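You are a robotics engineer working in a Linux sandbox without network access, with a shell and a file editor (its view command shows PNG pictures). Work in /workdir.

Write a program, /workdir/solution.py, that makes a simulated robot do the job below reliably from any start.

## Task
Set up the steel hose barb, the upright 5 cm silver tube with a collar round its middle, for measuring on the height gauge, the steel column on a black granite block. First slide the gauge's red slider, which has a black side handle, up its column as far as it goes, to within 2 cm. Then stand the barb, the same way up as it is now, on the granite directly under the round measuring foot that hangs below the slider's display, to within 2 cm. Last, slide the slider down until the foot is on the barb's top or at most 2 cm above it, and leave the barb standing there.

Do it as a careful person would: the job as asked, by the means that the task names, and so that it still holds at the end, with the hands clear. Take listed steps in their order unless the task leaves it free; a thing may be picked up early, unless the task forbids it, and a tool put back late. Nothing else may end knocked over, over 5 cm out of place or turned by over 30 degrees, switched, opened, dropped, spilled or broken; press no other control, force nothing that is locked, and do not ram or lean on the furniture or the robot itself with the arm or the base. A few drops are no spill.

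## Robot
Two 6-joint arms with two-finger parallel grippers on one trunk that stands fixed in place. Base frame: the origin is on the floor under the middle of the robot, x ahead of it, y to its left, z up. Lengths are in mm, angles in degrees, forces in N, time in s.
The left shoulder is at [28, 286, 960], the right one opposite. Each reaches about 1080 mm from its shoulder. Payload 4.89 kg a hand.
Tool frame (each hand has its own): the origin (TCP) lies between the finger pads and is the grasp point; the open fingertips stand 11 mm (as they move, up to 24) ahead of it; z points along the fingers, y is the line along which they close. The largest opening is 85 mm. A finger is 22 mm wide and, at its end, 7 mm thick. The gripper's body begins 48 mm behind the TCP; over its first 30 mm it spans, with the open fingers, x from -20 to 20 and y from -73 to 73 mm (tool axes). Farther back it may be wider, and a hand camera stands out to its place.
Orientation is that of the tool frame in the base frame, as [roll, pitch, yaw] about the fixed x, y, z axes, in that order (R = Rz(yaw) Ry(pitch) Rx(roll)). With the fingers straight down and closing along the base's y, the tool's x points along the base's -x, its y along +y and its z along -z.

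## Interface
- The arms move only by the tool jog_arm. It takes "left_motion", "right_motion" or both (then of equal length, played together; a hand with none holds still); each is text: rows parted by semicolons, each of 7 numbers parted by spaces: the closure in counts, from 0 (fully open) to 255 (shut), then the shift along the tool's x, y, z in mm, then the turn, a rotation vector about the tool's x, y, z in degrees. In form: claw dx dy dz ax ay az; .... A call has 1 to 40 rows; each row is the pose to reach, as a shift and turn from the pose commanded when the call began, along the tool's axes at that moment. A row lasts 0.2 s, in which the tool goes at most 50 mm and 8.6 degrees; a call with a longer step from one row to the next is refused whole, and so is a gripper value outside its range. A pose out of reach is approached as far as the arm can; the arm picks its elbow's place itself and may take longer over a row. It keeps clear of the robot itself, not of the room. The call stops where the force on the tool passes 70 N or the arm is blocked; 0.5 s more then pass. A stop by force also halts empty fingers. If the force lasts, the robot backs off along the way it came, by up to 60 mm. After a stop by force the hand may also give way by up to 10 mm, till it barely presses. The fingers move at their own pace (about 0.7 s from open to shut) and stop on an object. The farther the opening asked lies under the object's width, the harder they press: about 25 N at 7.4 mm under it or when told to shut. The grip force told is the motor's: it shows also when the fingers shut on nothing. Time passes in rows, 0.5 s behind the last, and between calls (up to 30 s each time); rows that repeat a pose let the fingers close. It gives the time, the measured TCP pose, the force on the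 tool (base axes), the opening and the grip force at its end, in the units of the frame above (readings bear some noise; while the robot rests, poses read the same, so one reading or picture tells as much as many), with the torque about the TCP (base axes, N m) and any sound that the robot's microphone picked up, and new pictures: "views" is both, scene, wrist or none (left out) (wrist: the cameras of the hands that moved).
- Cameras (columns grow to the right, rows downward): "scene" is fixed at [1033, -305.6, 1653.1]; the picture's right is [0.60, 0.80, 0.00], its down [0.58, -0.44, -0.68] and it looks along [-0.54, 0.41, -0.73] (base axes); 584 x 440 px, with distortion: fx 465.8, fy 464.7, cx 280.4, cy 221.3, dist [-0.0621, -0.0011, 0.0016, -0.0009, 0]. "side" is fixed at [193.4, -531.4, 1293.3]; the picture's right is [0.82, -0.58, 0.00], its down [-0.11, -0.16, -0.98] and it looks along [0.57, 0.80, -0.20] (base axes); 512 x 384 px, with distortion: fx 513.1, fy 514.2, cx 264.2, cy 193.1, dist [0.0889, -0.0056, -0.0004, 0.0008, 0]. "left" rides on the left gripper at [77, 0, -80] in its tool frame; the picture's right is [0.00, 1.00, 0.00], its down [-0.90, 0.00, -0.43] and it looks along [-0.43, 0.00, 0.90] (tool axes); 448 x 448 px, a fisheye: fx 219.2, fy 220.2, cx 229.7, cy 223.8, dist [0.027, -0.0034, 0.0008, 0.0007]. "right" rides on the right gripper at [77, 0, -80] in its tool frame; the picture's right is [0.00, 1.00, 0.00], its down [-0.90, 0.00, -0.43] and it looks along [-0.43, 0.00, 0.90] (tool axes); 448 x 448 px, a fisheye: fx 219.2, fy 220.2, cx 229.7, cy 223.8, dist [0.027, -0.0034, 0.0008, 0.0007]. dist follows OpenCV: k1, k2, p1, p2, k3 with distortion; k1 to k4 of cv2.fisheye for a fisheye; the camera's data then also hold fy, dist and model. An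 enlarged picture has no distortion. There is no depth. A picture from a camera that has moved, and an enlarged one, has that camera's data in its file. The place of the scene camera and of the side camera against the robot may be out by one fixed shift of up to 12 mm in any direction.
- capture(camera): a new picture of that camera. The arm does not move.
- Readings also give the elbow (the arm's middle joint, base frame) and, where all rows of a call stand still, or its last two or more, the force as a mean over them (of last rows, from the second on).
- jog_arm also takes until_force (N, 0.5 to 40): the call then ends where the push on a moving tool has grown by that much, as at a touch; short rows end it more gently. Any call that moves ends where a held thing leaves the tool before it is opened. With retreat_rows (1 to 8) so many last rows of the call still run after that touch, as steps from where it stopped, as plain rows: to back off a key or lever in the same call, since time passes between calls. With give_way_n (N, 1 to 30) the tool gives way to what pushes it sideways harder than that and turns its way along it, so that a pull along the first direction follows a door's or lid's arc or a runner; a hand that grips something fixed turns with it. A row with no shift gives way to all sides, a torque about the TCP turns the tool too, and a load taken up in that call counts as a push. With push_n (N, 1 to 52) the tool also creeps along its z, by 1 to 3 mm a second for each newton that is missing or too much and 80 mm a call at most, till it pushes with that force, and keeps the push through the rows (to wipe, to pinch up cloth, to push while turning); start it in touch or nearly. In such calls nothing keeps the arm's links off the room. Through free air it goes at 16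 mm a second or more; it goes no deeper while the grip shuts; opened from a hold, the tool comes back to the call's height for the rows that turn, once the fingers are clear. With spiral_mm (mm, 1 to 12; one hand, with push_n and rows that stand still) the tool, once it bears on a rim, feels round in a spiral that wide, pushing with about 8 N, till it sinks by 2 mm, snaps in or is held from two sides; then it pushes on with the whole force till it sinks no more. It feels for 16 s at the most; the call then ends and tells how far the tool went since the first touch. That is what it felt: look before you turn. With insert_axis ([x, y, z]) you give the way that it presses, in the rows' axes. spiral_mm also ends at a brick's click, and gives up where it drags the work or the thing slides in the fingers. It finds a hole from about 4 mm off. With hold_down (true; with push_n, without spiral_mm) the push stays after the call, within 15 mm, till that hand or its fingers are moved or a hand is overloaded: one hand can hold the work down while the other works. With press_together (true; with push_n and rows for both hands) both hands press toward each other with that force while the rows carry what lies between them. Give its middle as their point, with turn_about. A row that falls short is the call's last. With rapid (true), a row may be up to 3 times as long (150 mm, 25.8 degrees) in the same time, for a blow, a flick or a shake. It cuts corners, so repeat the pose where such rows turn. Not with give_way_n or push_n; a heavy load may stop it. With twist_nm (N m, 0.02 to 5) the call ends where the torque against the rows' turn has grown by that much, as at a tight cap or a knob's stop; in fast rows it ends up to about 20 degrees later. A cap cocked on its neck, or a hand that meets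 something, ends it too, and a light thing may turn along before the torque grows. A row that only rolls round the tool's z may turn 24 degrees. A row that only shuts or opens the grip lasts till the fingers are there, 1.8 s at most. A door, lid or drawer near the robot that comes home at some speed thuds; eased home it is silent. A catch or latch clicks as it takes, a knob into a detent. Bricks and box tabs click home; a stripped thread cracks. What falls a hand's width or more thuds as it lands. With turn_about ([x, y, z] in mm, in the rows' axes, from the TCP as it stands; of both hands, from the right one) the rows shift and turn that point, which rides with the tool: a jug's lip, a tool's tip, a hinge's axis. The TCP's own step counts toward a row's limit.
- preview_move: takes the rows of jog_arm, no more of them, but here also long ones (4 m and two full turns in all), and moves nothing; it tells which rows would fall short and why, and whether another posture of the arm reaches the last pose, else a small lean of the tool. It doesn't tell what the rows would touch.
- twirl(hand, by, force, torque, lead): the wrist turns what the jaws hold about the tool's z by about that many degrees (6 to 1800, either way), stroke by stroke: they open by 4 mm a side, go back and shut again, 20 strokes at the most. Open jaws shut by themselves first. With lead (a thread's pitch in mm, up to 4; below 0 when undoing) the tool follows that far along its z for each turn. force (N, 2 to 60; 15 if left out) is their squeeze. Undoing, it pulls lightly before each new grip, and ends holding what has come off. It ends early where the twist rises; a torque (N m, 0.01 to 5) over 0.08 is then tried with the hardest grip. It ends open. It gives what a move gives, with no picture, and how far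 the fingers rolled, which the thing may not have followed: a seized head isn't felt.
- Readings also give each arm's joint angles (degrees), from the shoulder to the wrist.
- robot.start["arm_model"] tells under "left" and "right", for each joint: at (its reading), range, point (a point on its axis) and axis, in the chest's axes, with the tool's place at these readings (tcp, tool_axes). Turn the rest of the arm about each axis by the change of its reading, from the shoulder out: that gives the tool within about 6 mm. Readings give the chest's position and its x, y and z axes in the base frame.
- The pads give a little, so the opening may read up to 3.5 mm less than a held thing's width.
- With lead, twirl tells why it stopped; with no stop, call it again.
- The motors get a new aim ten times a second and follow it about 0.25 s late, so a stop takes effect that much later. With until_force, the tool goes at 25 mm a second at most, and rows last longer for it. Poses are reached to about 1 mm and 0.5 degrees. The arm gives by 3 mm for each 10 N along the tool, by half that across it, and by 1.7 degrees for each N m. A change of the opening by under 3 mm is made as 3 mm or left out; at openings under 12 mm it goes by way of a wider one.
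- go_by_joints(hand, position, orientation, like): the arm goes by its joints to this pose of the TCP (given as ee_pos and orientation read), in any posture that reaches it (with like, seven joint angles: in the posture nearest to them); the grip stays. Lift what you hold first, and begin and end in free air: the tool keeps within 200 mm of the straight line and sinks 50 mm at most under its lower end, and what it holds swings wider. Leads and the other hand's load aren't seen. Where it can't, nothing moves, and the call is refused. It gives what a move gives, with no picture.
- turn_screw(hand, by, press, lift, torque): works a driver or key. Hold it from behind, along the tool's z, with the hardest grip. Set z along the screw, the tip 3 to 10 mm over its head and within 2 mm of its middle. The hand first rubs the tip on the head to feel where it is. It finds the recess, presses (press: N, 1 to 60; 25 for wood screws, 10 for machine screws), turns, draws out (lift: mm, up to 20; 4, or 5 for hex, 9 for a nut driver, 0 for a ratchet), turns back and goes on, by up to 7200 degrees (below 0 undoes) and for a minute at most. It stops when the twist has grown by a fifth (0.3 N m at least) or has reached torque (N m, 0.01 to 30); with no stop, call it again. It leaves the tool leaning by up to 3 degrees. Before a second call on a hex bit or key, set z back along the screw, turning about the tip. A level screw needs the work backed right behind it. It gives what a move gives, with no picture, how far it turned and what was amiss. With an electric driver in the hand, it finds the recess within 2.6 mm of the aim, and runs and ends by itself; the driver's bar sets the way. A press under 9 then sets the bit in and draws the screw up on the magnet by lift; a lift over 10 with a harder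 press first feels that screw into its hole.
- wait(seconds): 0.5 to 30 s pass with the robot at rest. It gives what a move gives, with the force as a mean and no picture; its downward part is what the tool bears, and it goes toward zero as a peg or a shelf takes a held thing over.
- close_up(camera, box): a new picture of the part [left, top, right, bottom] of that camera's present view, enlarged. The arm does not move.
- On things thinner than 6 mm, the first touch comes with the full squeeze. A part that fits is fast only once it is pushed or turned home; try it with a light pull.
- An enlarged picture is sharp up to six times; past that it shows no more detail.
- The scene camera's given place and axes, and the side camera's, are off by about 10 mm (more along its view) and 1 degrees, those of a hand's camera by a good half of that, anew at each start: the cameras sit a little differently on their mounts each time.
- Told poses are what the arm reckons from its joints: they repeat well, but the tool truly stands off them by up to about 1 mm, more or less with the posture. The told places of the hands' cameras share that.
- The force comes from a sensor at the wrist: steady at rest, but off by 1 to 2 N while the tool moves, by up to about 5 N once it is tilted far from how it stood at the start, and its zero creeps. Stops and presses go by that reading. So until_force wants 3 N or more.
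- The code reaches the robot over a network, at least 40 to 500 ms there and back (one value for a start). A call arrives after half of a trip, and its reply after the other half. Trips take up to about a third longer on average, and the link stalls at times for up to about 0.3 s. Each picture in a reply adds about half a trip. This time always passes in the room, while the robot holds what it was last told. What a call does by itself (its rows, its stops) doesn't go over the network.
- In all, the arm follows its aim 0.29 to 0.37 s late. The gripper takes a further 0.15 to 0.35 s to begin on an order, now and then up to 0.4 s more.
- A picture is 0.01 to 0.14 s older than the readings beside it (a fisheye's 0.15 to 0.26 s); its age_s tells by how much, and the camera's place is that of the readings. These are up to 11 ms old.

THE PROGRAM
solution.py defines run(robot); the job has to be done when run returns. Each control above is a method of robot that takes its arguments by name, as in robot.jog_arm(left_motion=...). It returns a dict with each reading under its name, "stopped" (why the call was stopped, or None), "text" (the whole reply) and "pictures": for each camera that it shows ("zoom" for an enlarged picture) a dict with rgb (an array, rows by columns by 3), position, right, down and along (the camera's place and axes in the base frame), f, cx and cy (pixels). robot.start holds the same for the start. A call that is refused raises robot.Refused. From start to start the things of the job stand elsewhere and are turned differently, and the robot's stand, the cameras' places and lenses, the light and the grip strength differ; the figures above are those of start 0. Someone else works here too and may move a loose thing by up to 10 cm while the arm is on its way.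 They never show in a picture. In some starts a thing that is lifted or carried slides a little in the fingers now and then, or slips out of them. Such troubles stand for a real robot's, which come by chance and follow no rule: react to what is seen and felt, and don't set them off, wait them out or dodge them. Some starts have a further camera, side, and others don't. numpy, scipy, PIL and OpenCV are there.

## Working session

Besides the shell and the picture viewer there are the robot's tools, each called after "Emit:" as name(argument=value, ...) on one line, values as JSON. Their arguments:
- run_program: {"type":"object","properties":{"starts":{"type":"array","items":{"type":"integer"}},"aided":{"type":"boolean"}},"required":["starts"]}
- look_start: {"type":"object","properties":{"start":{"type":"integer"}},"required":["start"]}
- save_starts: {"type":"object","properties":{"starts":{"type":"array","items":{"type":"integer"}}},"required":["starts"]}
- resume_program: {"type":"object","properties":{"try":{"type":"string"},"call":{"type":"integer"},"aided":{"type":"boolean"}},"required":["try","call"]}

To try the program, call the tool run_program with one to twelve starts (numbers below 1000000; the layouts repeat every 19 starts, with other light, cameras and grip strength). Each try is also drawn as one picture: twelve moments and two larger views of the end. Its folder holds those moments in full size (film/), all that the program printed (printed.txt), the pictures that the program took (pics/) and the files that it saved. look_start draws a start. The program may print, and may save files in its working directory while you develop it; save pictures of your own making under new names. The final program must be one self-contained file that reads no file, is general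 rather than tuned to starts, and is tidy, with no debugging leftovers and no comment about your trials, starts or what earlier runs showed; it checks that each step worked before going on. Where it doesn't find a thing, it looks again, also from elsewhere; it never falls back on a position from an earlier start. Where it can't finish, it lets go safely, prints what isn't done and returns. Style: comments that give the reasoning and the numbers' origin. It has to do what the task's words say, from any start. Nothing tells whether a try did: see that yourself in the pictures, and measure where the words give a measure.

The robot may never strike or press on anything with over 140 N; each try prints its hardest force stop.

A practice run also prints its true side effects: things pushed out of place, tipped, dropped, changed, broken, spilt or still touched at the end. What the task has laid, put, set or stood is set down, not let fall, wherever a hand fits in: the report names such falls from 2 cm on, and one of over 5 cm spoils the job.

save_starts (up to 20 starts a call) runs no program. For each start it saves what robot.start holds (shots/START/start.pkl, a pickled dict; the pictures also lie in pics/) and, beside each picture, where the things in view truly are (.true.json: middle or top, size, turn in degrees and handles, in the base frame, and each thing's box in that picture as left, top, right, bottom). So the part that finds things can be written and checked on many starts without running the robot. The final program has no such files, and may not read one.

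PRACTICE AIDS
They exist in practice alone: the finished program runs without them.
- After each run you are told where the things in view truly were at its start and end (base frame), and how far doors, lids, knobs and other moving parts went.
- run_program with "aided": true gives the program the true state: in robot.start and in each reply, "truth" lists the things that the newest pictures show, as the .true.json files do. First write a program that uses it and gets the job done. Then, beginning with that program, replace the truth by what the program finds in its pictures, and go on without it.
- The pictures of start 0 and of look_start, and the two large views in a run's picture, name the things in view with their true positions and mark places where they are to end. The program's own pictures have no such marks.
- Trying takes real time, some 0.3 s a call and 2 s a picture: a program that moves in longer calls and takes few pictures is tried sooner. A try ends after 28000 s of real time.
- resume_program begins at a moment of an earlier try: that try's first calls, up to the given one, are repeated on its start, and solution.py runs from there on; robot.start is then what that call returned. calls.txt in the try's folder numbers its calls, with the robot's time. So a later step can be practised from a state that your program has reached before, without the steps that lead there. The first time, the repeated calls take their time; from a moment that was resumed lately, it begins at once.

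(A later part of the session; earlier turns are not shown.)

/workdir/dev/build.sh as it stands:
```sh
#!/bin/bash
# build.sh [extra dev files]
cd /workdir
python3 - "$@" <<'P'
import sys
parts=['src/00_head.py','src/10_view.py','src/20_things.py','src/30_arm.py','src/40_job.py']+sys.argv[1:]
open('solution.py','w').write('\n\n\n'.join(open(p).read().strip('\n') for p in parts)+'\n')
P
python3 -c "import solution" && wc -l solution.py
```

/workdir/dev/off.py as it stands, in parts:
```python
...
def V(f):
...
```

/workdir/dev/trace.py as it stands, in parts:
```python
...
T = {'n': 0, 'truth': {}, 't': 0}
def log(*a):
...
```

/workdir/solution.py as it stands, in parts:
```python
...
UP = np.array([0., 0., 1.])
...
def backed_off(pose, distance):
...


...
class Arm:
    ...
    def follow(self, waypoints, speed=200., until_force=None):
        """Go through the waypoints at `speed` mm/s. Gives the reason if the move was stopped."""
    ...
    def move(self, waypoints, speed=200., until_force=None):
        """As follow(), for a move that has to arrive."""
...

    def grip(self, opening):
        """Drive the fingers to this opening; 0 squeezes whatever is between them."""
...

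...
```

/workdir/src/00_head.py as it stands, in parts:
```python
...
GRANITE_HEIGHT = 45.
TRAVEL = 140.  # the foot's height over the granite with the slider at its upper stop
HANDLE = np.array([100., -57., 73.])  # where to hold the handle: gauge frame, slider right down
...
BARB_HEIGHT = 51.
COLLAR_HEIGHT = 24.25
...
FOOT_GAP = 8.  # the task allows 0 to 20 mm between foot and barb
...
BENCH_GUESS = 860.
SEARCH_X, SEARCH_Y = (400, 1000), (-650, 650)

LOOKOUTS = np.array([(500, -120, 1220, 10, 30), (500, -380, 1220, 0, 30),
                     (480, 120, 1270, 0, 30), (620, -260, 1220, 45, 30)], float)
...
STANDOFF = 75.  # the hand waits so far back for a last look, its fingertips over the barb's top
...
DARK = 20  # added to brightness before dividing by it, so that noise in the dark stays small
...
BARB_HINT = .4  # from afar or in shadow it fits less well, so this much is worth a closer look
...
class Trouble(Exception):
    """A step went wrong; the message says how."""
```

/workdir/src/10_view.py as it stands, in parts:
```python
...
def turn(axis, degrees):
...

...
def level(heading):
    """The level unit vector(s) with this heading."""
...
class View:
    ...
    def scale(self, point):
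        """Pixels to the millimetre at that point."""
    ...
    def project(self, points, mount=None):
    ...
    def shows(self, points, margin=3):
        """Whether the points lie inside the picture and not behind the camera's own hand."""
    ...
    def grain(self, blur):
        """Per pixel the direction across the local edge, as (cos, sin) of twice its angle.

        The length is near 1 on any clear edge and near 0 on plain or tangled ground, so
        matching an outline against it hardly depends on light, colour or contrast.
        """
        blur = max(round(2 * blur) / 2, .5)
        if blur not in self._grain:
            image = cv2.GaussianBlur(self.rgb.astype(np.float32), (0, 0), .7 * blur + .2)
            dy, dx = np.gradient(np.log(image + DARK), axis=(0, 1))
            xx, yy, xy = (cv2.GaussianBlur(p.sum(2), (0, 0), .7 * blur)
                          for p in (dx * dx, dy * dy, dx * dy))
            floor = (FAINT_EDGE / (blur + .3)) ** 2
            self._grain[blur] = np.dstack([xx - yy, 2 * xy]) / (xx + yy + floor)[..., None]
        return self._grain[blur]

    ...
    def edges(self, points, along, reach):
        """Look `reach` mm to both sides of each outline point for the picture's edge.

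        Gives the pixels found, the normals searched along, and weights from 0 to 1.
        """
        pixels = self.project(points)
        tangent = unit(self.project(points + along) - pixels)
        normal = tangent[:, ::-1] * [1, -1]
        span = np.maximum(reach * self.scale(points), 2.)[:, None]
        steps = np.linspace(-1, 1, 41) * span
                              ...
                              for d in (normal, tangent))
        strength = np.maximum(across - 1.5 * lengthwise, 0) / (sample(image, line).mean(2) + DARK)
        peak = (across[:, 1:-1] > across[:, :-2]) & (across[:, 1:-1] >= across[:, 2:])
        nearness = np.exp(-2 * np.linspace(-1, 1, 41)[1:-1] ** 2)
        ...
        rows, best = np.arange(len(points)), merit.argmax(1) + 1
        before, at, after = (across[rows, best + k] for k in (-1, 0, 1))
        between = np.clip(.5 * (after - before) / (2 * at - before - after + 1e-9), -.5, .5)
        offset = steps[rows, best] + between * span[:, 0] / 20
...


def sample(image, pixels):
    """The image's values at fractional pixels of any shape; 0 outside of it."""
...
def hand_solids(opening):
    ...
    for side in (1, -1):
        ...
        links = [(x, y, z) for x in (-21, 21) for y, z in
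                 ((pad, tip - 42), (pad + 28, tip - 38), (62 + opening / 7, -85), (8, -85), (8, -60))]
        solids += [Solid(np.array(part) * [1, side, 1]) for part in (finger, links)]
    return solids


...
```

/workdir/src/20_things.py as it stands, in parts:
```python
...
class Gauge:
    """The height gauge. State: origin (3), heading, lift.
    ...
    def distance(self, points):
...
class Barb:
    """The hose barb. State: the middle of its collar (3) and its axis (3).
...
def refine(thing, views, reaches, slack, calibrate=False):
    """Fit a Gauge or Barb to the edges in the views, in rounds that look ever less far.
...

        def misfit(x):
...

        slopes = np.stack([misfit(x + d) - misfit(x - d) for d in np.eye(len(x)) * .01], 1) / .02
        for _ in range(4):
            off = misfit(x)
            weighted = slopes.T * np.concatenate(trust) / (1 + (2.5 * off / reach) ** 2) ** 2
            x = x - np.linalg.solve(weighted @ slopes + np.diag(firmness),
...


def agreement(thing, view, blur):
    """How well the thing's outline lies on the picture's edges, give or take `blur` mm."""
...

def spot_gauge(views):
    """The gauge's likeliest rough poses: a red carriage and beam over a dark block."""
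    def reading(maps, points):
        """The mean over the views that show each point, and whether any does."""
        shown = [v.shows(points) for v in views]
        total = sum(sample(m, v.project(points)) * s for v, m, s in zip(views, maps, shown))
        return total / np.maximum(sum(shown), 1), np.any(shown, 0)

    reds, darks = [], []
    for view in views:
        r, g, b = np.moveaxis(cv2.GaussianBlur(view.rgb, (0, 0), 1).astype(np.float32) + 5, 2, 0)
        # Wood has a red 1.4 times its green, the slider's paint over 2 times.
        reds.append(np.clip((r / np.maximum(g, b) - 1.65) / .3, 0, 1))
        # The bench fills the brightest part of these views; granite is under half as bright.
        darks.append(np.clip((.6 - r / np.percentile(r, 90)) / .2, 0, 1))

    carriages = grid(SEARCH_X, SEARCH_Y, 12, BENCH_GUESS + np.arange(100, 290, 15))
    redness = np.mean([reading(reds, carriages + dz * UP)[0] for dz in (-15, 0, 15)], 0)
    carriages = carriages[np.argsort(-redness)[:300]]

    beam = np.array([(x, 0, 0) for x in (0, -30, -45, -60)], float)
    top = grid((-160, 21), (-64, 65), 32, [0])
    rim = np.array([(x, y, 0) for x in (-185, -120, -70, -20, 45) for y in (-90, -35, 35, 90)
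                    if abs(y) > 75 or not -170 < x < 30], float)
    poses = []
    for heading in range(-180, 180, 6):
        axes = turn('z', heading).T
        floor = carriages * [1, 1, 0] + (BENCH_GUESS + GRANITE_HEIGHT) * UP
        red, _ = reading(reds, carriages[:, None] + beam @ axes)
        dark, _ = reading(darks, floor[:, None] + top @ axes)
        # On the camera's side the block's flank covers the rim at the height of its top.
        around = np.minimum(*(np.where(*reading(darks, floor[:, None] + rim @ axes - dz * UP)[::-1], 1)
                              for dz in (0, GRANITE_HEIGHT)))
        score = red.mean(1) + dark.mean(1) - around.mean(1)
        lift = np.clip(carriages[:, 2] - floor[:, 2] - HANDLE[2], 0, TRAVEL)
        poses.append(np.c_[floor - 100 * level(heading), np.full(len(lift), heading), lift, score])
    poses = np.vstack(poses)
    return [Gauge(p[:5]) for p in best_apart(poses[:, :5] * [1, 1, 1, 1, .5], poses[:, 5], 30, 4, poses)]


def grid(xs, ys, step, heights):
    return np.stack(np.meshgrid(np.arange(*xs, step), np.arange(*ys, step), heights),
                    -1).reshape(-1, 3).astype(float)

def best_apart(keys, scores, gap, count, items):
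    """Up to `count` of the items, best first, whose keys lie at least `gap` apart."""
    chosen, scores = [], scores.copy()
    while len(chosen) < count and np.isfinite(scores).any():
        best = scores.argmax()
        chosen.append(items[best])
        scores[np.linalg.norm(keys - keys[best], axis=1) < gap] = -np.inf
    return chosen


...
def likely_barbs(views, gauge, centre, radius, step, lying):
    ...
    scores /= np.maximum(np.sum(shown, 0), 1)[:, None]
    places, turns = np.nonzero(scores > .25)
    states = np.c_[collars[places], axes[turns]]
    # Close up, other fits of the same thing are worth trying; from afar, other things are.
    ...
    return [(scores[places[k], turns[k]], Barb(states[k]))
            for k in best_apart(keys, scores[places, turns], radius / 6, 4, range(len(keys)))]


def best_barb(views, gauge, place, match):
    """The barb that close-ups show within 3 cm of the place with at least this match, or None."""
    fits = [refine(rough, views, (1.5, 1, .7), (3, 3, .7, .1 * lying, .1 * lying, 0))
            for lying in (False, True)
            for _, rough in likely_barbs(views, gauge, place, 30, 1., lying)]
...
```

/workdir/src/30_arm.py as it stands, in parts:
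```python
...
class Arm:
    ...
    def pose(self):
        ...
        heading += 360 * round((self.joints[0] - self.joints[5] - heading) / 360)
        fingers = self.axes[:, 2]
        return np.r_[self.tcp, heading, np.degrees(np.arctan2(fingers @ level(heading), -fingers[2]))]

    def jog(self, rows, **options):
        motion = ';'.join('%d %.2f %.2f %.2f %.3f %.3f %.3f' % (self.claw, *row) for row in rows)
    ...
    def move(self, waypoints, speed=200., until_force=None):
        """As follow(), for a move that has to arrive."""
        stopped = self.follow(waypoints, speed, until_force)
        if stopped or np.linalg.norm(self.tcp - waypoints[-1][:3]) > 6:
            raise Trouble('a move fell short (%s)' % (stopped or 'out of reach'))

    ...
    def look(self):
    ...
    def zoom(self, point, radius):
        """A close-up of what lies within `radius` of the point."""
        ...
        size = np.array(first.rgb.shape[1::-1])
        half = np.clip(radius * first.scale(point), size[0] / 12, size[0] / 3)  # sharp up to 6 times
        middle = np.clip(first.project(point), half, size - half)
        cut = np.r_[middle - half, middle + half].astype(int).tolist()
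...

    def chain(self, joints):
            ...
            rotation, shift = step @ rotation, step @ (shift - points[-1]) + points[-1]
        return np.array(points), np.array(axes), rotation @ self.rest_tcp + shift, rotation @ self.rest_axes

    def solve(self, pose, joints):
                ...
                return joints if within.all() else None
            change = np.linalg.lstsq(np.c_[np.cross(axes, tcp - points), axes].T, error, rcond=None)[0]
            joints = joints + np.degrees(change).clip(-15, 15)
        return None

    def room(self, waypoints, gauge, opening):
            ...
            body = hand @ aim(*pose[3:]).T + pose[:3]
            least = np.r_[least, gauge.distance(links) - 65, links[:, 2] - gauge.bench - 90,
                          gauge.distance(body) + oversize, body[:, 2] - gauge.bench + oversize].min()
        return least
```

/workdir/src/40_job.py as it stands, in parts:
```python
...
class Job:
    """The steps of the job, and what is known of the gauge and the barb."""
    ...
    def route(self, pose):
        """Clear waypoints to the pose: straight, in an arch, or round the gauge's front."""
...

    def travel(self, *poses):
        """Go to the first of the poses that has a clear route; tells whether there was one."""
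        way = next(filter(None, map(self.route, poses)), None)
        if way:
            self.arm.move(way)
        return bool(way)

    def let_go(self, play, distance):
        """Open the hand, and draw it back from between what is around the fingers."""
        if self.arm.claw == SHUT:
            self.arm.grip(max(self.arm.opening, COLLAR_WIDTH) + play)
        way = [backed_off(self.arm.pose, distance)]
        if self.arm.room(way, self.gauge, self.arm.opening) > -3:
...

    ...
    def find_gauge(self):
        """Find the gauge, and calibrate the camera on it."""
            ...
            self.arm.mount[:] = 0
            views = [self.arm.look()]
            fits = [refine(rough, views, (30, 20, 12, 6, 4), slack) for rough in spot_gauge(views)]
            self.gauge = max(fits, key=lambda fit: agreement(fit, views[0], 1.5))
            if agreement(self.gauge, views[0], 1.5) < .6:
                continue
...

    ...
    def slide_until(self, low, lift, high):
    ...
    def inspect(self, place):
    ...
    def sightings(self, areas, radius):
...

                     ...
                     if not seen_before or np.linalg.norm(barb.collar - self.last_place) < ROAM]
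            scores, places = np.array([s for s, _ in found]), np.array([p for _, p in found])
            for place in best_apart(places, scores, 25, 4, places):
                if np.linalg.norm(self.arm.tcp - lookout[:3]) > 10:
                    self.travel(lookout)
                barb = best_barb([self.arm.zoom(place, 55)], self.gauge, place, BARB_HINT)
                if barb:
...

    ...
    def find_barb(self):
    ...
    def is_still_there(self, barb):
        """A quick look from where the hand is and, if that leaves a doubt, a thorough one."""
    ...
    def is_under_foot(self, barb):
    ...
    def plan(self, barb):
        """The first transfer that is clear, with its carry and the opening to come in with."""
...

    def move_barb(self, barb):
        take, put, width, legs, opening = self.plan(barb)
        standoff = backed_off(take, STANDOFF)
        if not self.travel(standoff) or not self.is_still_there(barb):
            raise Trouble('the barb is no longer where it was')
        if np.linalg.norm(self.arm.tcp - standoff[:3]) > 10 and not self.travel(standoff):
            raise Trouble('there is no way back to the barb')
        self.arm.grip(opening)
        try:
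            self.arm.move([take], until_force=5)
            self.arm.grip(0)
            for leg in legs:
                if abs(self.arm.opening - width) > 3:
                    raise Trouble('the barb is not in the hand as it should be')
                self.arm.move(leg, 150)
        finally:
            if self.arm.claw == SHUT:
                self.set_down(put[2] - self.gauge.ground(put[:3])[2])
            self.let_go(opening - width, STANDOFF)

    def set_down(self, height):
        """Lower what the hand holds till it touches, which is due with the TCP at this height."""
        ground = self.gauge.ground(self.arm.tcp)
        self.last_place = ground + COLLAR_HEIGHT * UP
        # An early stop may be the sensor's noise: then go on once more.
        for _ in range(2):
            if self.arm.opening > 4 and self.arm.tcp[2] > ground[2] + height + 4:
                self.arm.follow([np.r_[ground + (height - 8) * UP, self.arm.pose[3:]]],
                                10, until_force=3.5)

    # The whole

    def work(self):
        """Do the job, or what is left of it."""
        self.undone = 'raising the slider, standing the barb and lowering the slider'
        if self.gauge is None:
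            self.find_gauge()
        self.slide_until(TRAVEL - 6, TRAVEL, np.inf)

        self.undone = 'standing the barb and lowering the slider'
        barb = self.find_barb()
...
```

```bash
cd /workdir; python3 - <<'E'
p='src/40_job.py'; s=open(p).read()
def rep(a,b,new):
    global s
    i=s.index(a); j=s.index(b,i) if b else len(s)
    s=s[:i]+new+s[j:]
rep("    def travel(self","    def let_go(",'''    def travel(self, *poses):
        """Go to the first of the poses that has a clear route; tells whether there was one."""
        for pose in poses:
            if np.abs(pose - self.arm.pose).max() < 3:
                return True
            way = self.route(pose)
            if way:
                self.arm.move(way)
                return True
        return False

''')
s=s.replace('''                if np.linalg.norm(self.arm.tcp - lookout[:3]) > 10:
                    self.travel(lookout)
''','''                self.travel(lookout)
''')
rep("    def move_barb(self",None,'''    def move_barb(self, barb):
        """Make one move with the barb; only a new look can tell where it then is."""
        take, put, width, legs, opening = self.plan(barb)
        standoff = backed_off(take, STANDOFF)
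        self.travel(standoff)
        if not self.is_still_there(barb):
            print('The barb is no longer where it was.')
            return
        if not self.travel(standoff):
            raise Trouble('there is no way back to the barb')
        self.arm.grip(opening)
        try:
            self.arm.move([take], until_force=5)
            self.carry(legs, width, put[2] - self.gauge.ground(put[:3])[2])
        finally:
            self.let_go(opening - width, STANDOFF)

    def carry(self, legs, width, height):
        """Grip the barb, take it along the legs while the hold is good, and lower it till it
        touches, which is due with the TCP `height` over the ground."""
        self.arm.grip(0)
        stopped = None
        for leg in legs:
            # The opening changes if the barb slides off its collar onto a thinner part.
            if not stopped and abs(self.arm.opening - width) < 3:
                stopped = self.arm.follow(leg, 150)
        ground = self.gauge.ground(self.arm.tcp)
        self.last_place = ground + COLLAR_HEIGHT * UP
        # Its thinnest part is 7 mm under the collar's width, and the pads give 3.5 mm.
        if self.arm.opening < width - 12:
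            print('The barb has slipped out of the hand.')
            return
        # An early stop may be the sensor's noise: then go on once more.
        for _ in range(2):
            if self.arm.tcp[2] > ground[2] + height + 4:
                self.arm.follow([np.r_[ground + (height - 8) * UP, self.arm.pose[3:]]],
                                10, until_force=3.5)
        if stopped:
            raise Trouble('the carry was stopped (%s)' % stopped)

    def stand_barb(self):
        """Move the barb until it is seen standing under the foot."""
        for _ in range(MOVES):
            barb = self.find_barb()
            if self.is_under_foot(barb):
                return barb
            self.move_barb(barb)
        raise Trouble('the barb does not stay standing under the foot')

    # The whole

    def work(self):
        """Do the job. Each step first looks how things are, so this also takes it up again."""
        self.undone = 'raising the slider, standing the barb and lowering the slider'
        self.other_arm.follow([np.r_[PARKING, self.other_arm.pose[3:]]])
        if self.gauge is None:
            self.find_gauge()
        self.slide_until(TRAVEL - 6, TRAVEL, np.inf)

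        self.undone = 'standing the barb and lowering the slider'
        barb = self.stand_barb()

        self.undone = 'lowering the slider onto the standing barb'
        self.slide_until(BARB_HEIGHT + 3, BARB_HEIGHT + FOOT_GAP, BARB_HEIGHT + 14)
        if not self.is_still_there(barb):
            raise Trouble('the barb is no longer under the foot')
        self.travel(LOOKOUTS[0])


def run(robot):
    job = Job(robot)
    for _ in range(ATTEMPTS):
        try:
            job.work()
        except (Trouble, robot.Refused) as trouble:
            print('Trouble: %s.' % trouble)
        else:
            print('Done: the barb stands under the foot, %.0f mm below it.'
                  % (job.gauge.lift - BARB_HEIGHT))
            return
    print('Not done: %s.' % job.undone)
''')
open(p,'w').write(s)
p='src/00_head.py'; s=open(p).read()
rep("LOOKOUTS =","SHUT =",'''# Poses to look from, over 30 cm above the bench and so over the gauge's column.
LOOKOUTS = np.array([(500, -120, 1220, 10, 30), (500, -380, 1220, 0, 30),
                     (480, 120, 1270, 0, 30), (620, -260, 1220, 45, 30)], float)
PARKING = (400, 460, 1280)  # for the left hand: out of the right one's way and view

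ATTEMPTS = 5  # at the whole job
MOVES = 12  # of the barb in one attempt; each time it falls, it may take two to stand it again
''')
open(p,'w').write(s)
E
dev/build.sh; awk 'length>100{print FILENAME": "FNR": "length}' src/*.py; python3 -m pyflakes solution.py 2>&1 | head; python3 - <<'E'
import re
s=open('/workdir/solution.py').read()
for n in set(re.findall(r'^\s*(?:def |class )?([A-Za-z_]+)(?: =|\()',s,re.M)):
    if len(re.findall(r'\b'+n+r'\b',s))<2 and re.search(r'(def |class |^\s*)'+n+r'( =|\()',s,re.M): print('once:',n)
E
```

```text
1074 solution.py
src/10_view.py: 206: 102
src/20_things.py: 213: 103
src/20_things.py: 219: 105
src/30_arm.py: 65: 102
src/30_arm.py: 110: 101
src/30_arm.py: 123: 108
src/30_arm.py: 134: 103
src/30_arm.py: 154: 101
python3.13: No module named pyflakes
```

```bash
cd /workdir; python3 - <<'E'
def edit(p,pairs):
    s=open(p).read()
    for a,b in pairs:
        assert s.count(a)==1,(p,a,s.count(a))
        s=s.replace(a,b)
    open(p,'w').write(s)
edit('src/10_view.py',[
('''                 ((pad, tip - 42), (pad + 28, tip - 38), (62 + opening / 7, -85), (8, -85), (8, -60))]
''','''                 ((pad, tip - 42), (pad + 28, tip - 38), (62 + opening / 7, -85), (8, -85),
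                  (8, -60))]
'''),
('''        strength = np.maximum(across - 1.5 * lengthwise, 0) / (sample(image, line).mean(2) + DARK)
''','''        # Only edges that run within 34 degrees of the outline count (tan 34 = 1 / 1.5).
        strength = np.maximum(across - 1.5 * lengthwise, 0) / (sample(image, line).mean(2) + DARK)
'''),
('''        before, at, after = (across[rows, best + k] for k in (-1, 0, 1))
''','''        # A parabola through the peak and its neighbours places it between the steps.
        before, at, after = (across[rows, best + k] for k in (-1, 0, 1))
'''),
('''        blur = max(round(2 * blur) / 2, .5)
''','''        blur = max(round(2 * blur) / 2, .5)  # in half pixels, so that few maps are needed
'''),
])
edit('src/20_things.py',[
('''    beam = np.array([(x, 0, 0) for x in (0, -30, -45, -60)], float)
''','''    # Relative to the column: points on the red beam, on the granite, and 15 mm around it.
    beam = np.array([(x, 0, 0) for x in (0, -30, -45, -60)], float)
'''),
('''    poses = []
    for heading in range(-180, 180, 6):
        axes = turn('z', heading).T
        floor = carriages * [1, 1, 0] + (BENCH_GUESS + GRANITE_HEIGHT) * UP
        red, _ = reading(reds, carriages[:, None] + beam @ axes)
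        dark, _ = reading(darks, floor[:, None] + top @ axes)
        # On the camera's side the block's flank covers the rim at the height of its top.
        around = np.minimum(*(np.where(*reading(darks, floor[:, None] + rim @ axes - dz * UP)[::-1], 1)
                              for dz in (0, GRANITE_HEIGHT)))
        score = red.mean(1) + dark.mean(1) - around.mean(1)
        lift = np.clip(carriages[:, 2] - floor[:, 2] - HANDLE[2], 0, TRAVEL)
        poses.append(np.c_[floor - 100 * level(heading), np.full(len(lift), heading), lift, score])
    poses = np.vstack(poses)
    return [Gauge(p[:5]) for p in best_apart(poses[:, :5] * [1, 1, 1, 1, .5], poses[:, 5], 30, 4, poses)]
''','''    floor = carriages * [1, 1, 0] + (BENCH_GUESS + GRANITE_HEIGHT) * UP
    lift = np.clip(carriages[:, 2] - floor[:, 2] - HANDLE[2], 0, TRAVEL)
    states, scores = [], []
    for heading in range(-180, 180, 6):
        axes = turn('z', heading).T
        red = reading(reds, carriages[:, None] + beam @ axes, 0)
        dark = reading(darks, floor[:, None] + top @ axes, 0)
        # On the camera's side the block's flank covers the rim at the height of its top.
        around = np.minimum(*(reading(darks, floor[:, None] + rim @ axes - dz * UP, 1)
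                              for dz in (0, GRANITE_HEIGHT)))
        scores.append(red.mean(1) + dark.mean(1) - around.mean(1))
        states.append(np.c_[floor - HANDLE[0] * level(heading), np.full(len(lift), heading), lift])
    states, scores = np.vstack(states), np.concatenate(scores)
    return [Gauge(states[k]) for k in best_apart(states * [1, 1, 1, 1, .5], scores, 30, 4)]
'''),
('''def spot_gauge(views):
    """The gauge's likeliest rough poses: a red carriage and beam over a dark block."""
    def reading(maps, points):
        """The mean over the views that show each point, and whether any does."""
        shown = [v.shows(points) for v in views]
        total = sum(sample(m, v.project(points)) * s for v, m, s in zip(views, maps, shown))
        return total / np.maximum(sum(shown), 1), np.any(shown, 0)

    reds, darks = [], []
    for view in views:
        r, g, b = np.moveaxis(cv2.GaussianBlur(view.rgb, (0, 0), 1).astype(np.float32) + 5, 2, 0)
        # Wood has a red 1.4 times its green, the slider's paint over 2 times.
        reds.append(np.clip((r / np.maximum(g, b) - 1.65) / .3, 0, 1))
        # The bench fills the brightest part of these views; granite is under half as bright.
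        darks.append(np.clip((.6 - r / np.percentile(r, 90)) / .2, 0, 1))
''','''def spot_gauge(view):
    """The gauge's likeliest rough poses: a red carriage and beam over a dark block."""
    def reading(image, points, unseen):
        return np.where(view.shows(points), sample(image, view.project(points)), unseen)

    r, g, b = np.moveaxis(cv2.GaussianBlur(view.rgb, (0, 0), 1).astype(np.float32) + 5, 2, 0)
    # Wood has a red 1.4 times its green, the slider's paint over 2 times.
    reds = np.clip((r / np.maximum(g, b) - 1.65) / .3, 0, 1)
    # The bench fills the brightest part of the view; granite is under half as bright.
    darks = np.clip((.6 - r / np.percentile(r, 90)) / .2, 0, 1)
'''),
('''    carriages = grid(SEARCH_X, SEARCH_Y, 12, BENCH_GUESS + np.arange(100, 290, 15))
    redness = np.mean([reading(reds, carriages + dz * UP)[0] for dz in (-15, 0, 15)], 0)
''','''    # Over its travel the carriage's middle stands 118 to 258 mm above the bench.
    carriages = grid(SEARCH_X, SEARCH_Y, 12, BENCH_GUESS + np.arange(100, 290, 15))
    redness = np.mean([reading(reds, carriages + dz * UP, 0) for dz in (-15, 0, 15)], 0)
'''),
('''def best_apart(keys, scores, gap, count, items):
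    """Up to `count` of the items, best first, whose keys lie at least `gap` apart."""
    chosen, scores = [], scores.copy()
    while len(chosen) < count and np.isfinite(scores).any():
        best = scores.argmax()
        chosen.append(items[best])
        scores[np.linalg.norm(keys - keys[best], axis=1) < gap] = -np.inf
    return chosen
''','''def best_apart(keys, scores, gap, count):
    """The indices of up to `count` best scores whose keys lie at least `gap` apart."""
    chosen, keys, scores = [], np.array(keys), np.array(scores)
    while len(chosen) < count and np.isfinite(scores).any():
        chosen.append(scores.argmax())
        scores[np.linalg.norm(keys - keys[chosen[-1]], axis=1) < gap] = -np.inf
    return chosen
'''),
('''radius / 6, 4, range(len(keys)))]''','''radius / 6, 4)]'''),
('''    places, turns = np.nonzero(scores > .25)
''','''    places, turns = np.nonzero(scores > .25)  # bare wood stays well under that
'''),
('''    fits = [refine(rough, views, (1.5, 1, .7), (3, 3, .7, .1 * lying, .1 * lying, 0))
''','''    # It rests on the ground, so its height is known; a lying one may turn by 6 degrees.
    fits = [refine(rough, views, (1.5, 1, .7), (3, 3, .7, .1 * lying, .1 * lying, 0))
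'''),
('''        for _ in range(4):
            off = misfit(x)
''','''        for _ in range(4):  # least squares, in which edges that stay far off count ever less
            off = misfit(x)
'''),
])
edit('src/30_arm.py',[
('''        fingers = self.axes[:, 2]
        return np.r_[self.tcp, heading, np.degrees(np.arctan2(fingers @ level(heading), -fingers[2]))]
''','''        fingers = self.axes[:, 2]
        tilt = np.degrees(np.arctan2(fingers @ level(heading), -fingers[2]))
        return np.r_[self.tcp, heading, tilt]
'''),
('''        half = np.clip(radius * first.scale(point), size[0] / 12, size[0] / 3)  # sharp up to 6 times
''','''        # Enlarging by more than 6 times shows no more detail.
        half = np.clip(radius * first.scale(point), size[0] / 12, size[0] / 3)
'''),
('''        return np.array(points), np.array(axes), rotation @ self.rest_tcp + shift, rotation @ self.rest_axes
''','''        tcp, tool = rotation @ self.rest_tcp + shift, rotation @ self.rest_axes
        return np.array(points), np.array(axes), tcp, tool
'''),
('''            change = np.linalg.lstsq(np.c_[np.cross(axes, tcp - points), axes].T, error, rcond=None)[0]
            joints = joints + np.degrees(change).clip(-15, 15)
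''','''            slopes = np.c_[np.cross(axes, tcp - points), axes].T
            change = np.linalg.lstsq(slopes, error, rcond=None)[0]
            joints = joints + np.degrees(change).clip(-15, 15)
'''),
('''            least = np.r_[least, gauge.distance(links) - 65, links[:, 2] - gauge.bench - 90,
                          gauge.distance(body) + oversize, body[:, 2] - gauge.bench + oversize].min()
''','''            of_hand = np.minimum(gauge.distance(body), body[:, 2] - gauge.bench) + oversize
            # Over the bench the links keep another 25 mm, for the small things that lie there.
            of_links = np.minimum(gauge.distance(links), links[:, 2] - gauge.bench - 25) - 65
            least = min(least, of_hand.min(), of_links.min())
'''),
('''        """As follow(), for a move that has to arrive."""
        stopped = self.follow(waypoints, speed, until_force)
        if stopped or''','''        """As follow(), for a move that has to arrive."""
        stopped = self.follow(waypoints, speed, until_force)
        # Poses are reached to about 1 mm, after a fast move to about 5.
        if stopped or'''),
])
edit('src/40_job.py',[
('''            views = [self.arm.look()]
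            fits = [refine(rough, views, (30, 20, 12, 6, 4), slack) for rough in spot_gauge(views)]
''','''            views = [self.arm.look()]
            fits = [refine(rough, views, (30, 20, 12, 6, 4), slack)
                    for rough in spot_gauge(views[0])]
'''),
('''            scores, places = np.array([s for s, _ in found]), np.array([p for _, p in found])
            for place in best_apart(places, scores, 25, 4, places):
                self.travel(lookout)
                barb = best_barb([self.arm.zoom(place, 55)], self.gauge, place, BARB_HINT)
''','''            places = [place for _, place in found]
            for k in best_apart(places, [score for score, _ in found], 25, 4):
                self.travel(lookout)
                barb = best_barb([self.arm.zoom(places[k], 55)], self.gauge, places[k], BARB_HINT)
'''),
])
E
dev/build.sh; wc -l src/*; awk 'length>100{print FILENAME": "FNR": "length}' src/*.py; cat > /tmp/t.py <<'E'
exec(open('/workdir/dev/off.py').read())
for f in sorted(glob.glob('/workdir/runs/01[012]*/000_v.pkl')):
    v=V(f); v.mount[:]=0
    fits=[refine(r,[v],(30,20,12,6,4),(30,30,30,10,30)) for r in spot_gauge(v)]
    a=[agreement(g,v,1.5) for g in fits]; print(f.split('/')[-2],np.array(a),fits[int(np.argmax(a))].state.round())
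E
python3 /tmp/t.py
```

```text
1082 solution.py
   61 src/00_head.py
  216 src/10_view.py
  285 src/20_things.py
  162 src/30_arm.py
  352 src/40_job.py
 1076 total
010_start2 [0.75 0.75 0.24 0.17] [636. 145. 901.   0.  15.]
010_start3 [0.78 0.77 0.78 0.08] [627. 153. 903.  -1.  15.]
010_start9 [0.69 0.01 0.11 0.68] [624. 210. 911.  -0.  15.]
011_start2 [0.74 0.74 0.14 0.26] [636. 145. 901.   0.  15.]
011_start30 [0.76 0.76 0.07 0.14] [633. 148. 906.   0.  14.]
011_start5 [0.77 0.01 0.77 0.02] [686. 153. 893.   0.  15.]
011_start8 [0.77 0.07 0.77 0.33] [687. 104. 916.   0.  14.]
012_start31 [0.79 0.79 0.07 0.09] [627. 102. 903.   0.  14.]
012_start32 [0.76 0.76 0.13 0.06] [629. 157. 909.  -0.  14.]
012_start33 [0.78 0.77 0.04 0.22] [632. 154. 905.  -0.  14.]
012_start34 [0.77 0.77 0.14 0.77] [643. 154. 899.  -1.  14.]
012_start35 [0.77 0.77 0.01 0.77] [624. 147. 910.  -1.  14.]
012_start36 [ 0.78  0.78 -0.    0.15] [631. 145. 900.   0.  15.]
012_start37 [0.71 0.71 0.12 0.12] [581. 200. 896.  -1.  16.]
012_start40 [0.74 0.74 0.74 0.  ] [632. 163. 910.  -1.  13.]
```

```bash
cd /workdir; python3 - <<'E'
def edit(p,pairs):
    s=open(p).read()
    for a,b in pairs:
        assert s.count(a)==1,(p,a,s.count(a))
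        s=s.replace(a,b)
    open(p,'w').write(s)
edit('src/40_job.py',[
('''        if not self.is_still_there(barb):
            raise Trouble('the barb is no longer under the foot')
        self.travel(LOOKOUTS[0])
''','''        self.travel(LOOKOUTS[0])
        if not self.is_still_there(barb):
            raise Trouble('the barb is no longer under the foot')
'''),
])
E
cat > dev/doubt.py <<'E'
# ======== practice harness: the first sighting is wrong by 8 cm (as if moved), and the last check is made thorough as well
_find, _work = Job.find_barb, Job.work
def _find_wrong(self):
    b = _find(self)
    if not T.get('lied'):
        T['lied'] = True
        a = np.random.default_rng(int(b.collar[0])).uniform(150, 330)
        b = Barb([*(b.collar + 95 * level(a) * [.5, 1, 1]), 0, 0, 1]); self.last_place = b.collar; log('LIED', b.collar)
    return b
Job.find_barb = _find_wrong
def _work_more(self):
    _work(self); self.inspect(self.gauge.origin + COLLAR_HEIGHT * UP)
Job.work = _work_more
E
dev/build.sh dev/trace.py dev/doubt.py
```

```text
1174 solution.py
```

Emit:
run_program(starts=[41,42,44,56], aided=true)

```text
start 41: the program ran to its end; ended at 158 s after 81 calls; force stops 0; side effects: gauge slider is still touched; picture: runs/013_start41/film.png
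truly, at the start (base frame, mm): slider of the height gauge middle [679.0, 148.0, 989.0], slid to 13.9 (shut 140.0, open 0.0); steel hose barb middle [683.0, -233.0, 886.0], turned -31.0 degrees; granite under the gauge's foot top [630.0, 150.0, 905.0], turned -90.0 degrees; on key of the height gauge middle [614.0, 150.0, 973.0], slid to -0.0 (shut 0.0, open 2.0); height gauge middle [660.0, 150.0, 1007.0], turned -90.0 degrees
truly, at the end (base frame, mm): slider of the height gauge middle [680.0, 148.0, 1035.0], slid to 59.1 (shut 140.0, open 0.0); steel hose barb middle [630.0, 150.0, 931.0], turned -31.0 degrees; granite under the gauge's foot top [630.0, 150.0, 905.0], turned -90.0 degrees; on key of the height gauge middle [615.0, 150.0, 1018.0], slid to -0.0 (shut 0.0, open 2.0); height gauge middle [660.0, 150.0, 1007.0], turned -90.0 degrees; parts scale tare button middle [789.0, 210.0, 879.0], slid to -0.0 (shut 0.0, open 2.0); steel lock nut middle [836.0, -62.0, 862.0], turned -179.0 degrees; parts scale middle [875.0, 265.0, 869.0], turned -90.0 degrees; brass fork contact middle [875.0, -32.0, 866.0], turned -166.0 degrees; bronze bush middle [833.0, -90.0, 865.0], turned -90.0 degrees; white flanged bearing middle [859.0, -71.0, 864.0], turned -90.0 degrees; nickel pipe union middle [888.0, -54.0, 867.0], turned 173.0 degrees; blue plastic cradle middle [844.0, -116.0, 864.0], turned -113.0 degrees; white plastic roller middle [874.0, -97.0, 865.0], turned -68.0 degrees; threaded brass nipple middle [871.0, -127.0, 869.0], turned 178.0 degrees; bronze bush middle [821.0, 425.0, 869.0], turned -136.0 degrees
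truly, parts that move: slider of the height gauge slides from 140 (shut) to 0 (open) mm: 13.9 at the start, 13.7 to 140 on the way, 59.1 at the end; on key of the height gauge slides from 0 (shut) to 2 (open) mm: -0 at the start, -0 to -0 on the way, -0 at the end; parts scale tare button slides from 0 (shut) to 2 (open) mm: -0 at the start, -0 to -0 on the way, -0 at the end; arm of the inspection lamp turns from 0 (shut) to 70 (open) degrees: 0 at the start, 0 to 0 on the way, 0 at the end
The barb is no longer where it was.
Done: the barb stands under the foot, 10 mm below it.

start 42: the program ran to its end; ended at 253 s after 113 calls; force stops 0; side effects: none; picture: runs/013_start42/film.png
truly, at the start (base frame, mm): slider of the height gauge middle [729.0, 198.0, 989.0], slid to 13.9 (shut 140.0, open 0.0); steel hose barb middle [633.0, -79.0, 886.0], turned 49.0 degrees; granite under the gauge's foot top [680.0, 200.0, 905.0], turned -90.0 degrees
truly, at the end (base frame, mm): slider of the height gauge middle [730.0, 198.0, 1034.0], slid to 58.8 (shut 140.0, open 0.0); steel hose barb middle [680.0, 200.0, 931.0], turned 50.0 degrees; granite under the gauge's foot top [680.0, 200.0, 905.0], turned -90.0 degrees; on key of the height gauge middle [665.0, 200.0, 1018.0], slid to -0.0 (shut 0.0, open 2.0); height gauge middle [710.0, 200.0, 1007.0], turned -90.0 degrees; parts scale tare button middle [839.0, 260.0, 879.0], slid to -0.0 (shut 0.0, open 2.0); steel lock nut middle [886.0, -12.0, 862.0], turned -179.0 degrees; parts scale middle [925.0, 315.0, 869.0], turned -90.0 degrees; bronze bush middle [883.0, -40.0, 865.0], turned -90.0 degrees; brass fork contact middle [925.0, 18.0, 866.0], turned -166.0 degrees; white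 flanged bearing middle [909.0, -21.0, 864.0], turned -90.0 degrees; nickel pipe union middle [938.0, -4.0, 867.0], turned 173.0 degrees; blue plastic cradle middle [894.0, -66.0, 864.0], turned -113.0 degrees; white plastic roller middle [924.0, -47.0, 865.0], turned -68.0 degrees; threaded brass nipple middle [921.0, -77.0, 869.0], turned 178.0 degrees; threaded nickel sleeve middle [953.0, -48.0, 867.0], turned -174.0 degrees
truly, parts that move: slider of the height gauge slides from 140 (shut) to 0 (open) mm: 13.9 at the start, 13.8 to 140 on the way, 58.8 at the end; on key of the height gauge slides from 0 (shut) to 2 (open) mm: -0 at the start, -0 to -0 on the way, -0 at the end; parts scale tare button slides from 0 (shut) to 2 (open) mm: -0 at the start, -0 to -0 on the way, -0 at the end; arm of the inspection lamp turns from 0 (shut) to 70 (open) degrees: 0 at the start, 0 to 0 on the way, 0 at the end
The barb is no longer where it was.
Trouble: the barb is no longer under the foot.
Done: the barb stands under the foot, 8 mm below it.

start 44: the program ran to its end; ended at 642 s after 280 calls; force stops 0; side effects: none; picture: runs/013_start44/film.png
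truly, at the start (base frame, mm): slider of the height gauge middle [679.0, 148.0, 989.0], slid to 13.9 (shut 140.0, open 0.0); steel hose barb middle [529.0, -90.0, 886.0], turned 119.0 degrees; granite under the gauge's foot top [630.0, 150.0, 905.0], turned -90.0 degrees; on key of the height gauge middle [614.0, 150.0, 973.0], slid to -0.0 (shut 0.0, open 2.0)
truly, at the end (base frame, mm): slider of the height gauge middle [683.0, 146.0, 1034.0], slid to 58.2 (shut 140.0, open 0.0); steel hose barb middle [636.0, 148.0, 931.0], turned -75.0 degrees; granite under the gauge's foot top [633.0, 147.0, 905.0], turned -88.0 degrees; on key of the height gauge middle [618.0, 147.0, 1017.0], slid to -0.0 (shut 0.0, open 2.0); height gauge middle [663.0, 148.0, 1007.0], turned -88.0 degrees; parts scale tare button middle [789.0, 210.0, 879.0], slid to -0.0 (shut 0.0, open 2.0); steel lock nut middle [836.0, -62.0, 862.0], turned -179.0 degrees; parts scale middle [875.0, 265.0, 869.0], turned -90.0 degrees; brass fork contact middle [875.0, -32.0, 866.0], turned -166.0 degrees; bronze bush middle [833.0, -90.0, 865.0], turned -90.0 degrees; white flanged bearing middle [859.0, -71.0, 864.0], turned -90.0 degrees; nickel pipe union middle [888.0, -54.0, 867.0], turned 173.0 degrees; blue plastic cradle middle [844.0, -116.0, 864.0], turned -113.0 degrees; white plastic roller middle [874.0, -97.0, 865.0], turned -68.0 degrees; threaded brass nipple middle [871.0, -127.0, 869.0], turned 178.0 degrees; threaded nickel sleeve middle [903.0, -98.0, 867.0], turned -174.0 degrees
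truly, parts that move: slider of the height gauge slides from 140 (shut) to 0 (open) mm: 13.9 at the start, 13.8 to 140 on the way, 58.2 at the end; on key of the height gauge slides from 0 (shut) to 2 (open) mm: -0 at the start, -0 to -0 on the way, -0 at the end; parts scale tare button slides from 0 (shut) to 2 (open) mm: -0 at the start, -0 to -0 on the way, -0 at the end; arm of the inspection lamp turns from 0 (shut) to 70 (open) degrees: 0 at the start, 0 to 0 on the way, 0 at the end
The barb is no longer where it was.
The barb has slipped out of the hand.
The barb has slipped out of the hand.
Trouble: the barb is no longer under the foot.
Trouble: the barb is no longer under the foot.
Trouble: the barb is no longer under the foot.
Trouble: the barb is no longer under the foot.
Trouble: the barb is no longer under the foot.
Not done: lowering the slider onto the standing barb.

start 56: the program ran to its end; ended at 150 s after 81 calls; force stops 0; side effects: gauge slider is still touched; picture: runs/013_start56/film.png
truly, at the start (base frame, mm): slider of the height gauge middle [629.0, 198.0, 989.0], slid to 13.9 (shut 140.0, open 0.0); steel hose barb middle [691.0, -250.0, 886.0], turned 123.0 degrees; granite under the gauge's foot top [580.0, 200.0, 905.0], turned -90.0 degrees; on key of the height gauge middle [564.0, 200.0, 973.0], slid to -0.0 (shut 0.0, open 2.0); height gauge middle [610.0, 200.0, 1007.0], turned -90.0 degrees
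truly, at the end (base frame, mm): slider of the height gauge middle [629.0, 198.0, 1036.0], slid to 60.5 (shut 140.0, open 0.0); steel hose barb middle [580.0, 200.0, 931.0], turned 123.0 degrees; granite under the gauge's foot top [580.0, 200.0, 905.0], turned -90.0 degrees; on key of the height gauge middle [564.0, 200.0, 1019.0], slid to -0.0 (shut 0.0, open 2.0); height gauge middle [610.0, 200.0, 1007.0], turned -90.0 degrees; parts scale tare button middle [739.0, 260.0, 879.0], slid to -0.0 (shut 0.0, open 2.0); steel lock nut middle [786.0, -12.0, 862.0], turned -179.0 degrees; parts scale middle [825.0, 315.0, 869.0], turned -90.0 degrees; bronze bush middle [783.0, -40.0, 865.0], turned -90.0 degrees; brass fork contact middle [825.0, 18.0, 866.0], turned -166.0 degrees; white flanged bearing middle [809.0, -21.0, 864.0], turned -90.0 degrees; nickel pipe union middle [838.0, -4.0, 867.0], turned 173.0 degrees; blue plastic cradle middle [794.0, -66.0, 864.0], turned -113.0 degrees; white plastic roller middle [824.0, -47.0, 865.0], turned -68.0 degrees; threaded brass nipple middle [821.0, -77.0, 869.0], turned 178.0 degrees; bronze bush middle [771.0, 475.0, 869.0], turned -136.0 degrees
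truly, parts that move: slider of the height gauge slides from 140 (shut) to 0 (open) mm: 13.9 at the start, 13.8 to 140 on the way, 60.5 at the end; on key of the height gauge slides from 0 (shut) to 2 (open) mm: -0 at the start, -0 to -0 on the way, -0 at the end; parts scale tare button slides from 0 (shut) to 2 (open) mm: -0 at the start, -0 to -0 on the way, -0 at the end; arm of the inspection lamp turns from 0 (shut) to 70 (open) degrees: 0 at the start, 0 to 0 on the way, 0 at the end; zero key of the tester slides from 0 (shut) to 2 (open) mm: -0 at the start, -0 to -0 on the way, -0 at the end; lid of the ink pad turns from 0 (shut) to 180 (open) degrees: 180 at the start, 180 to 180 on the way, 180 at the end
The barb is no longer where it was.
Done: the barb stands under the foot, 11 mm below it.
```

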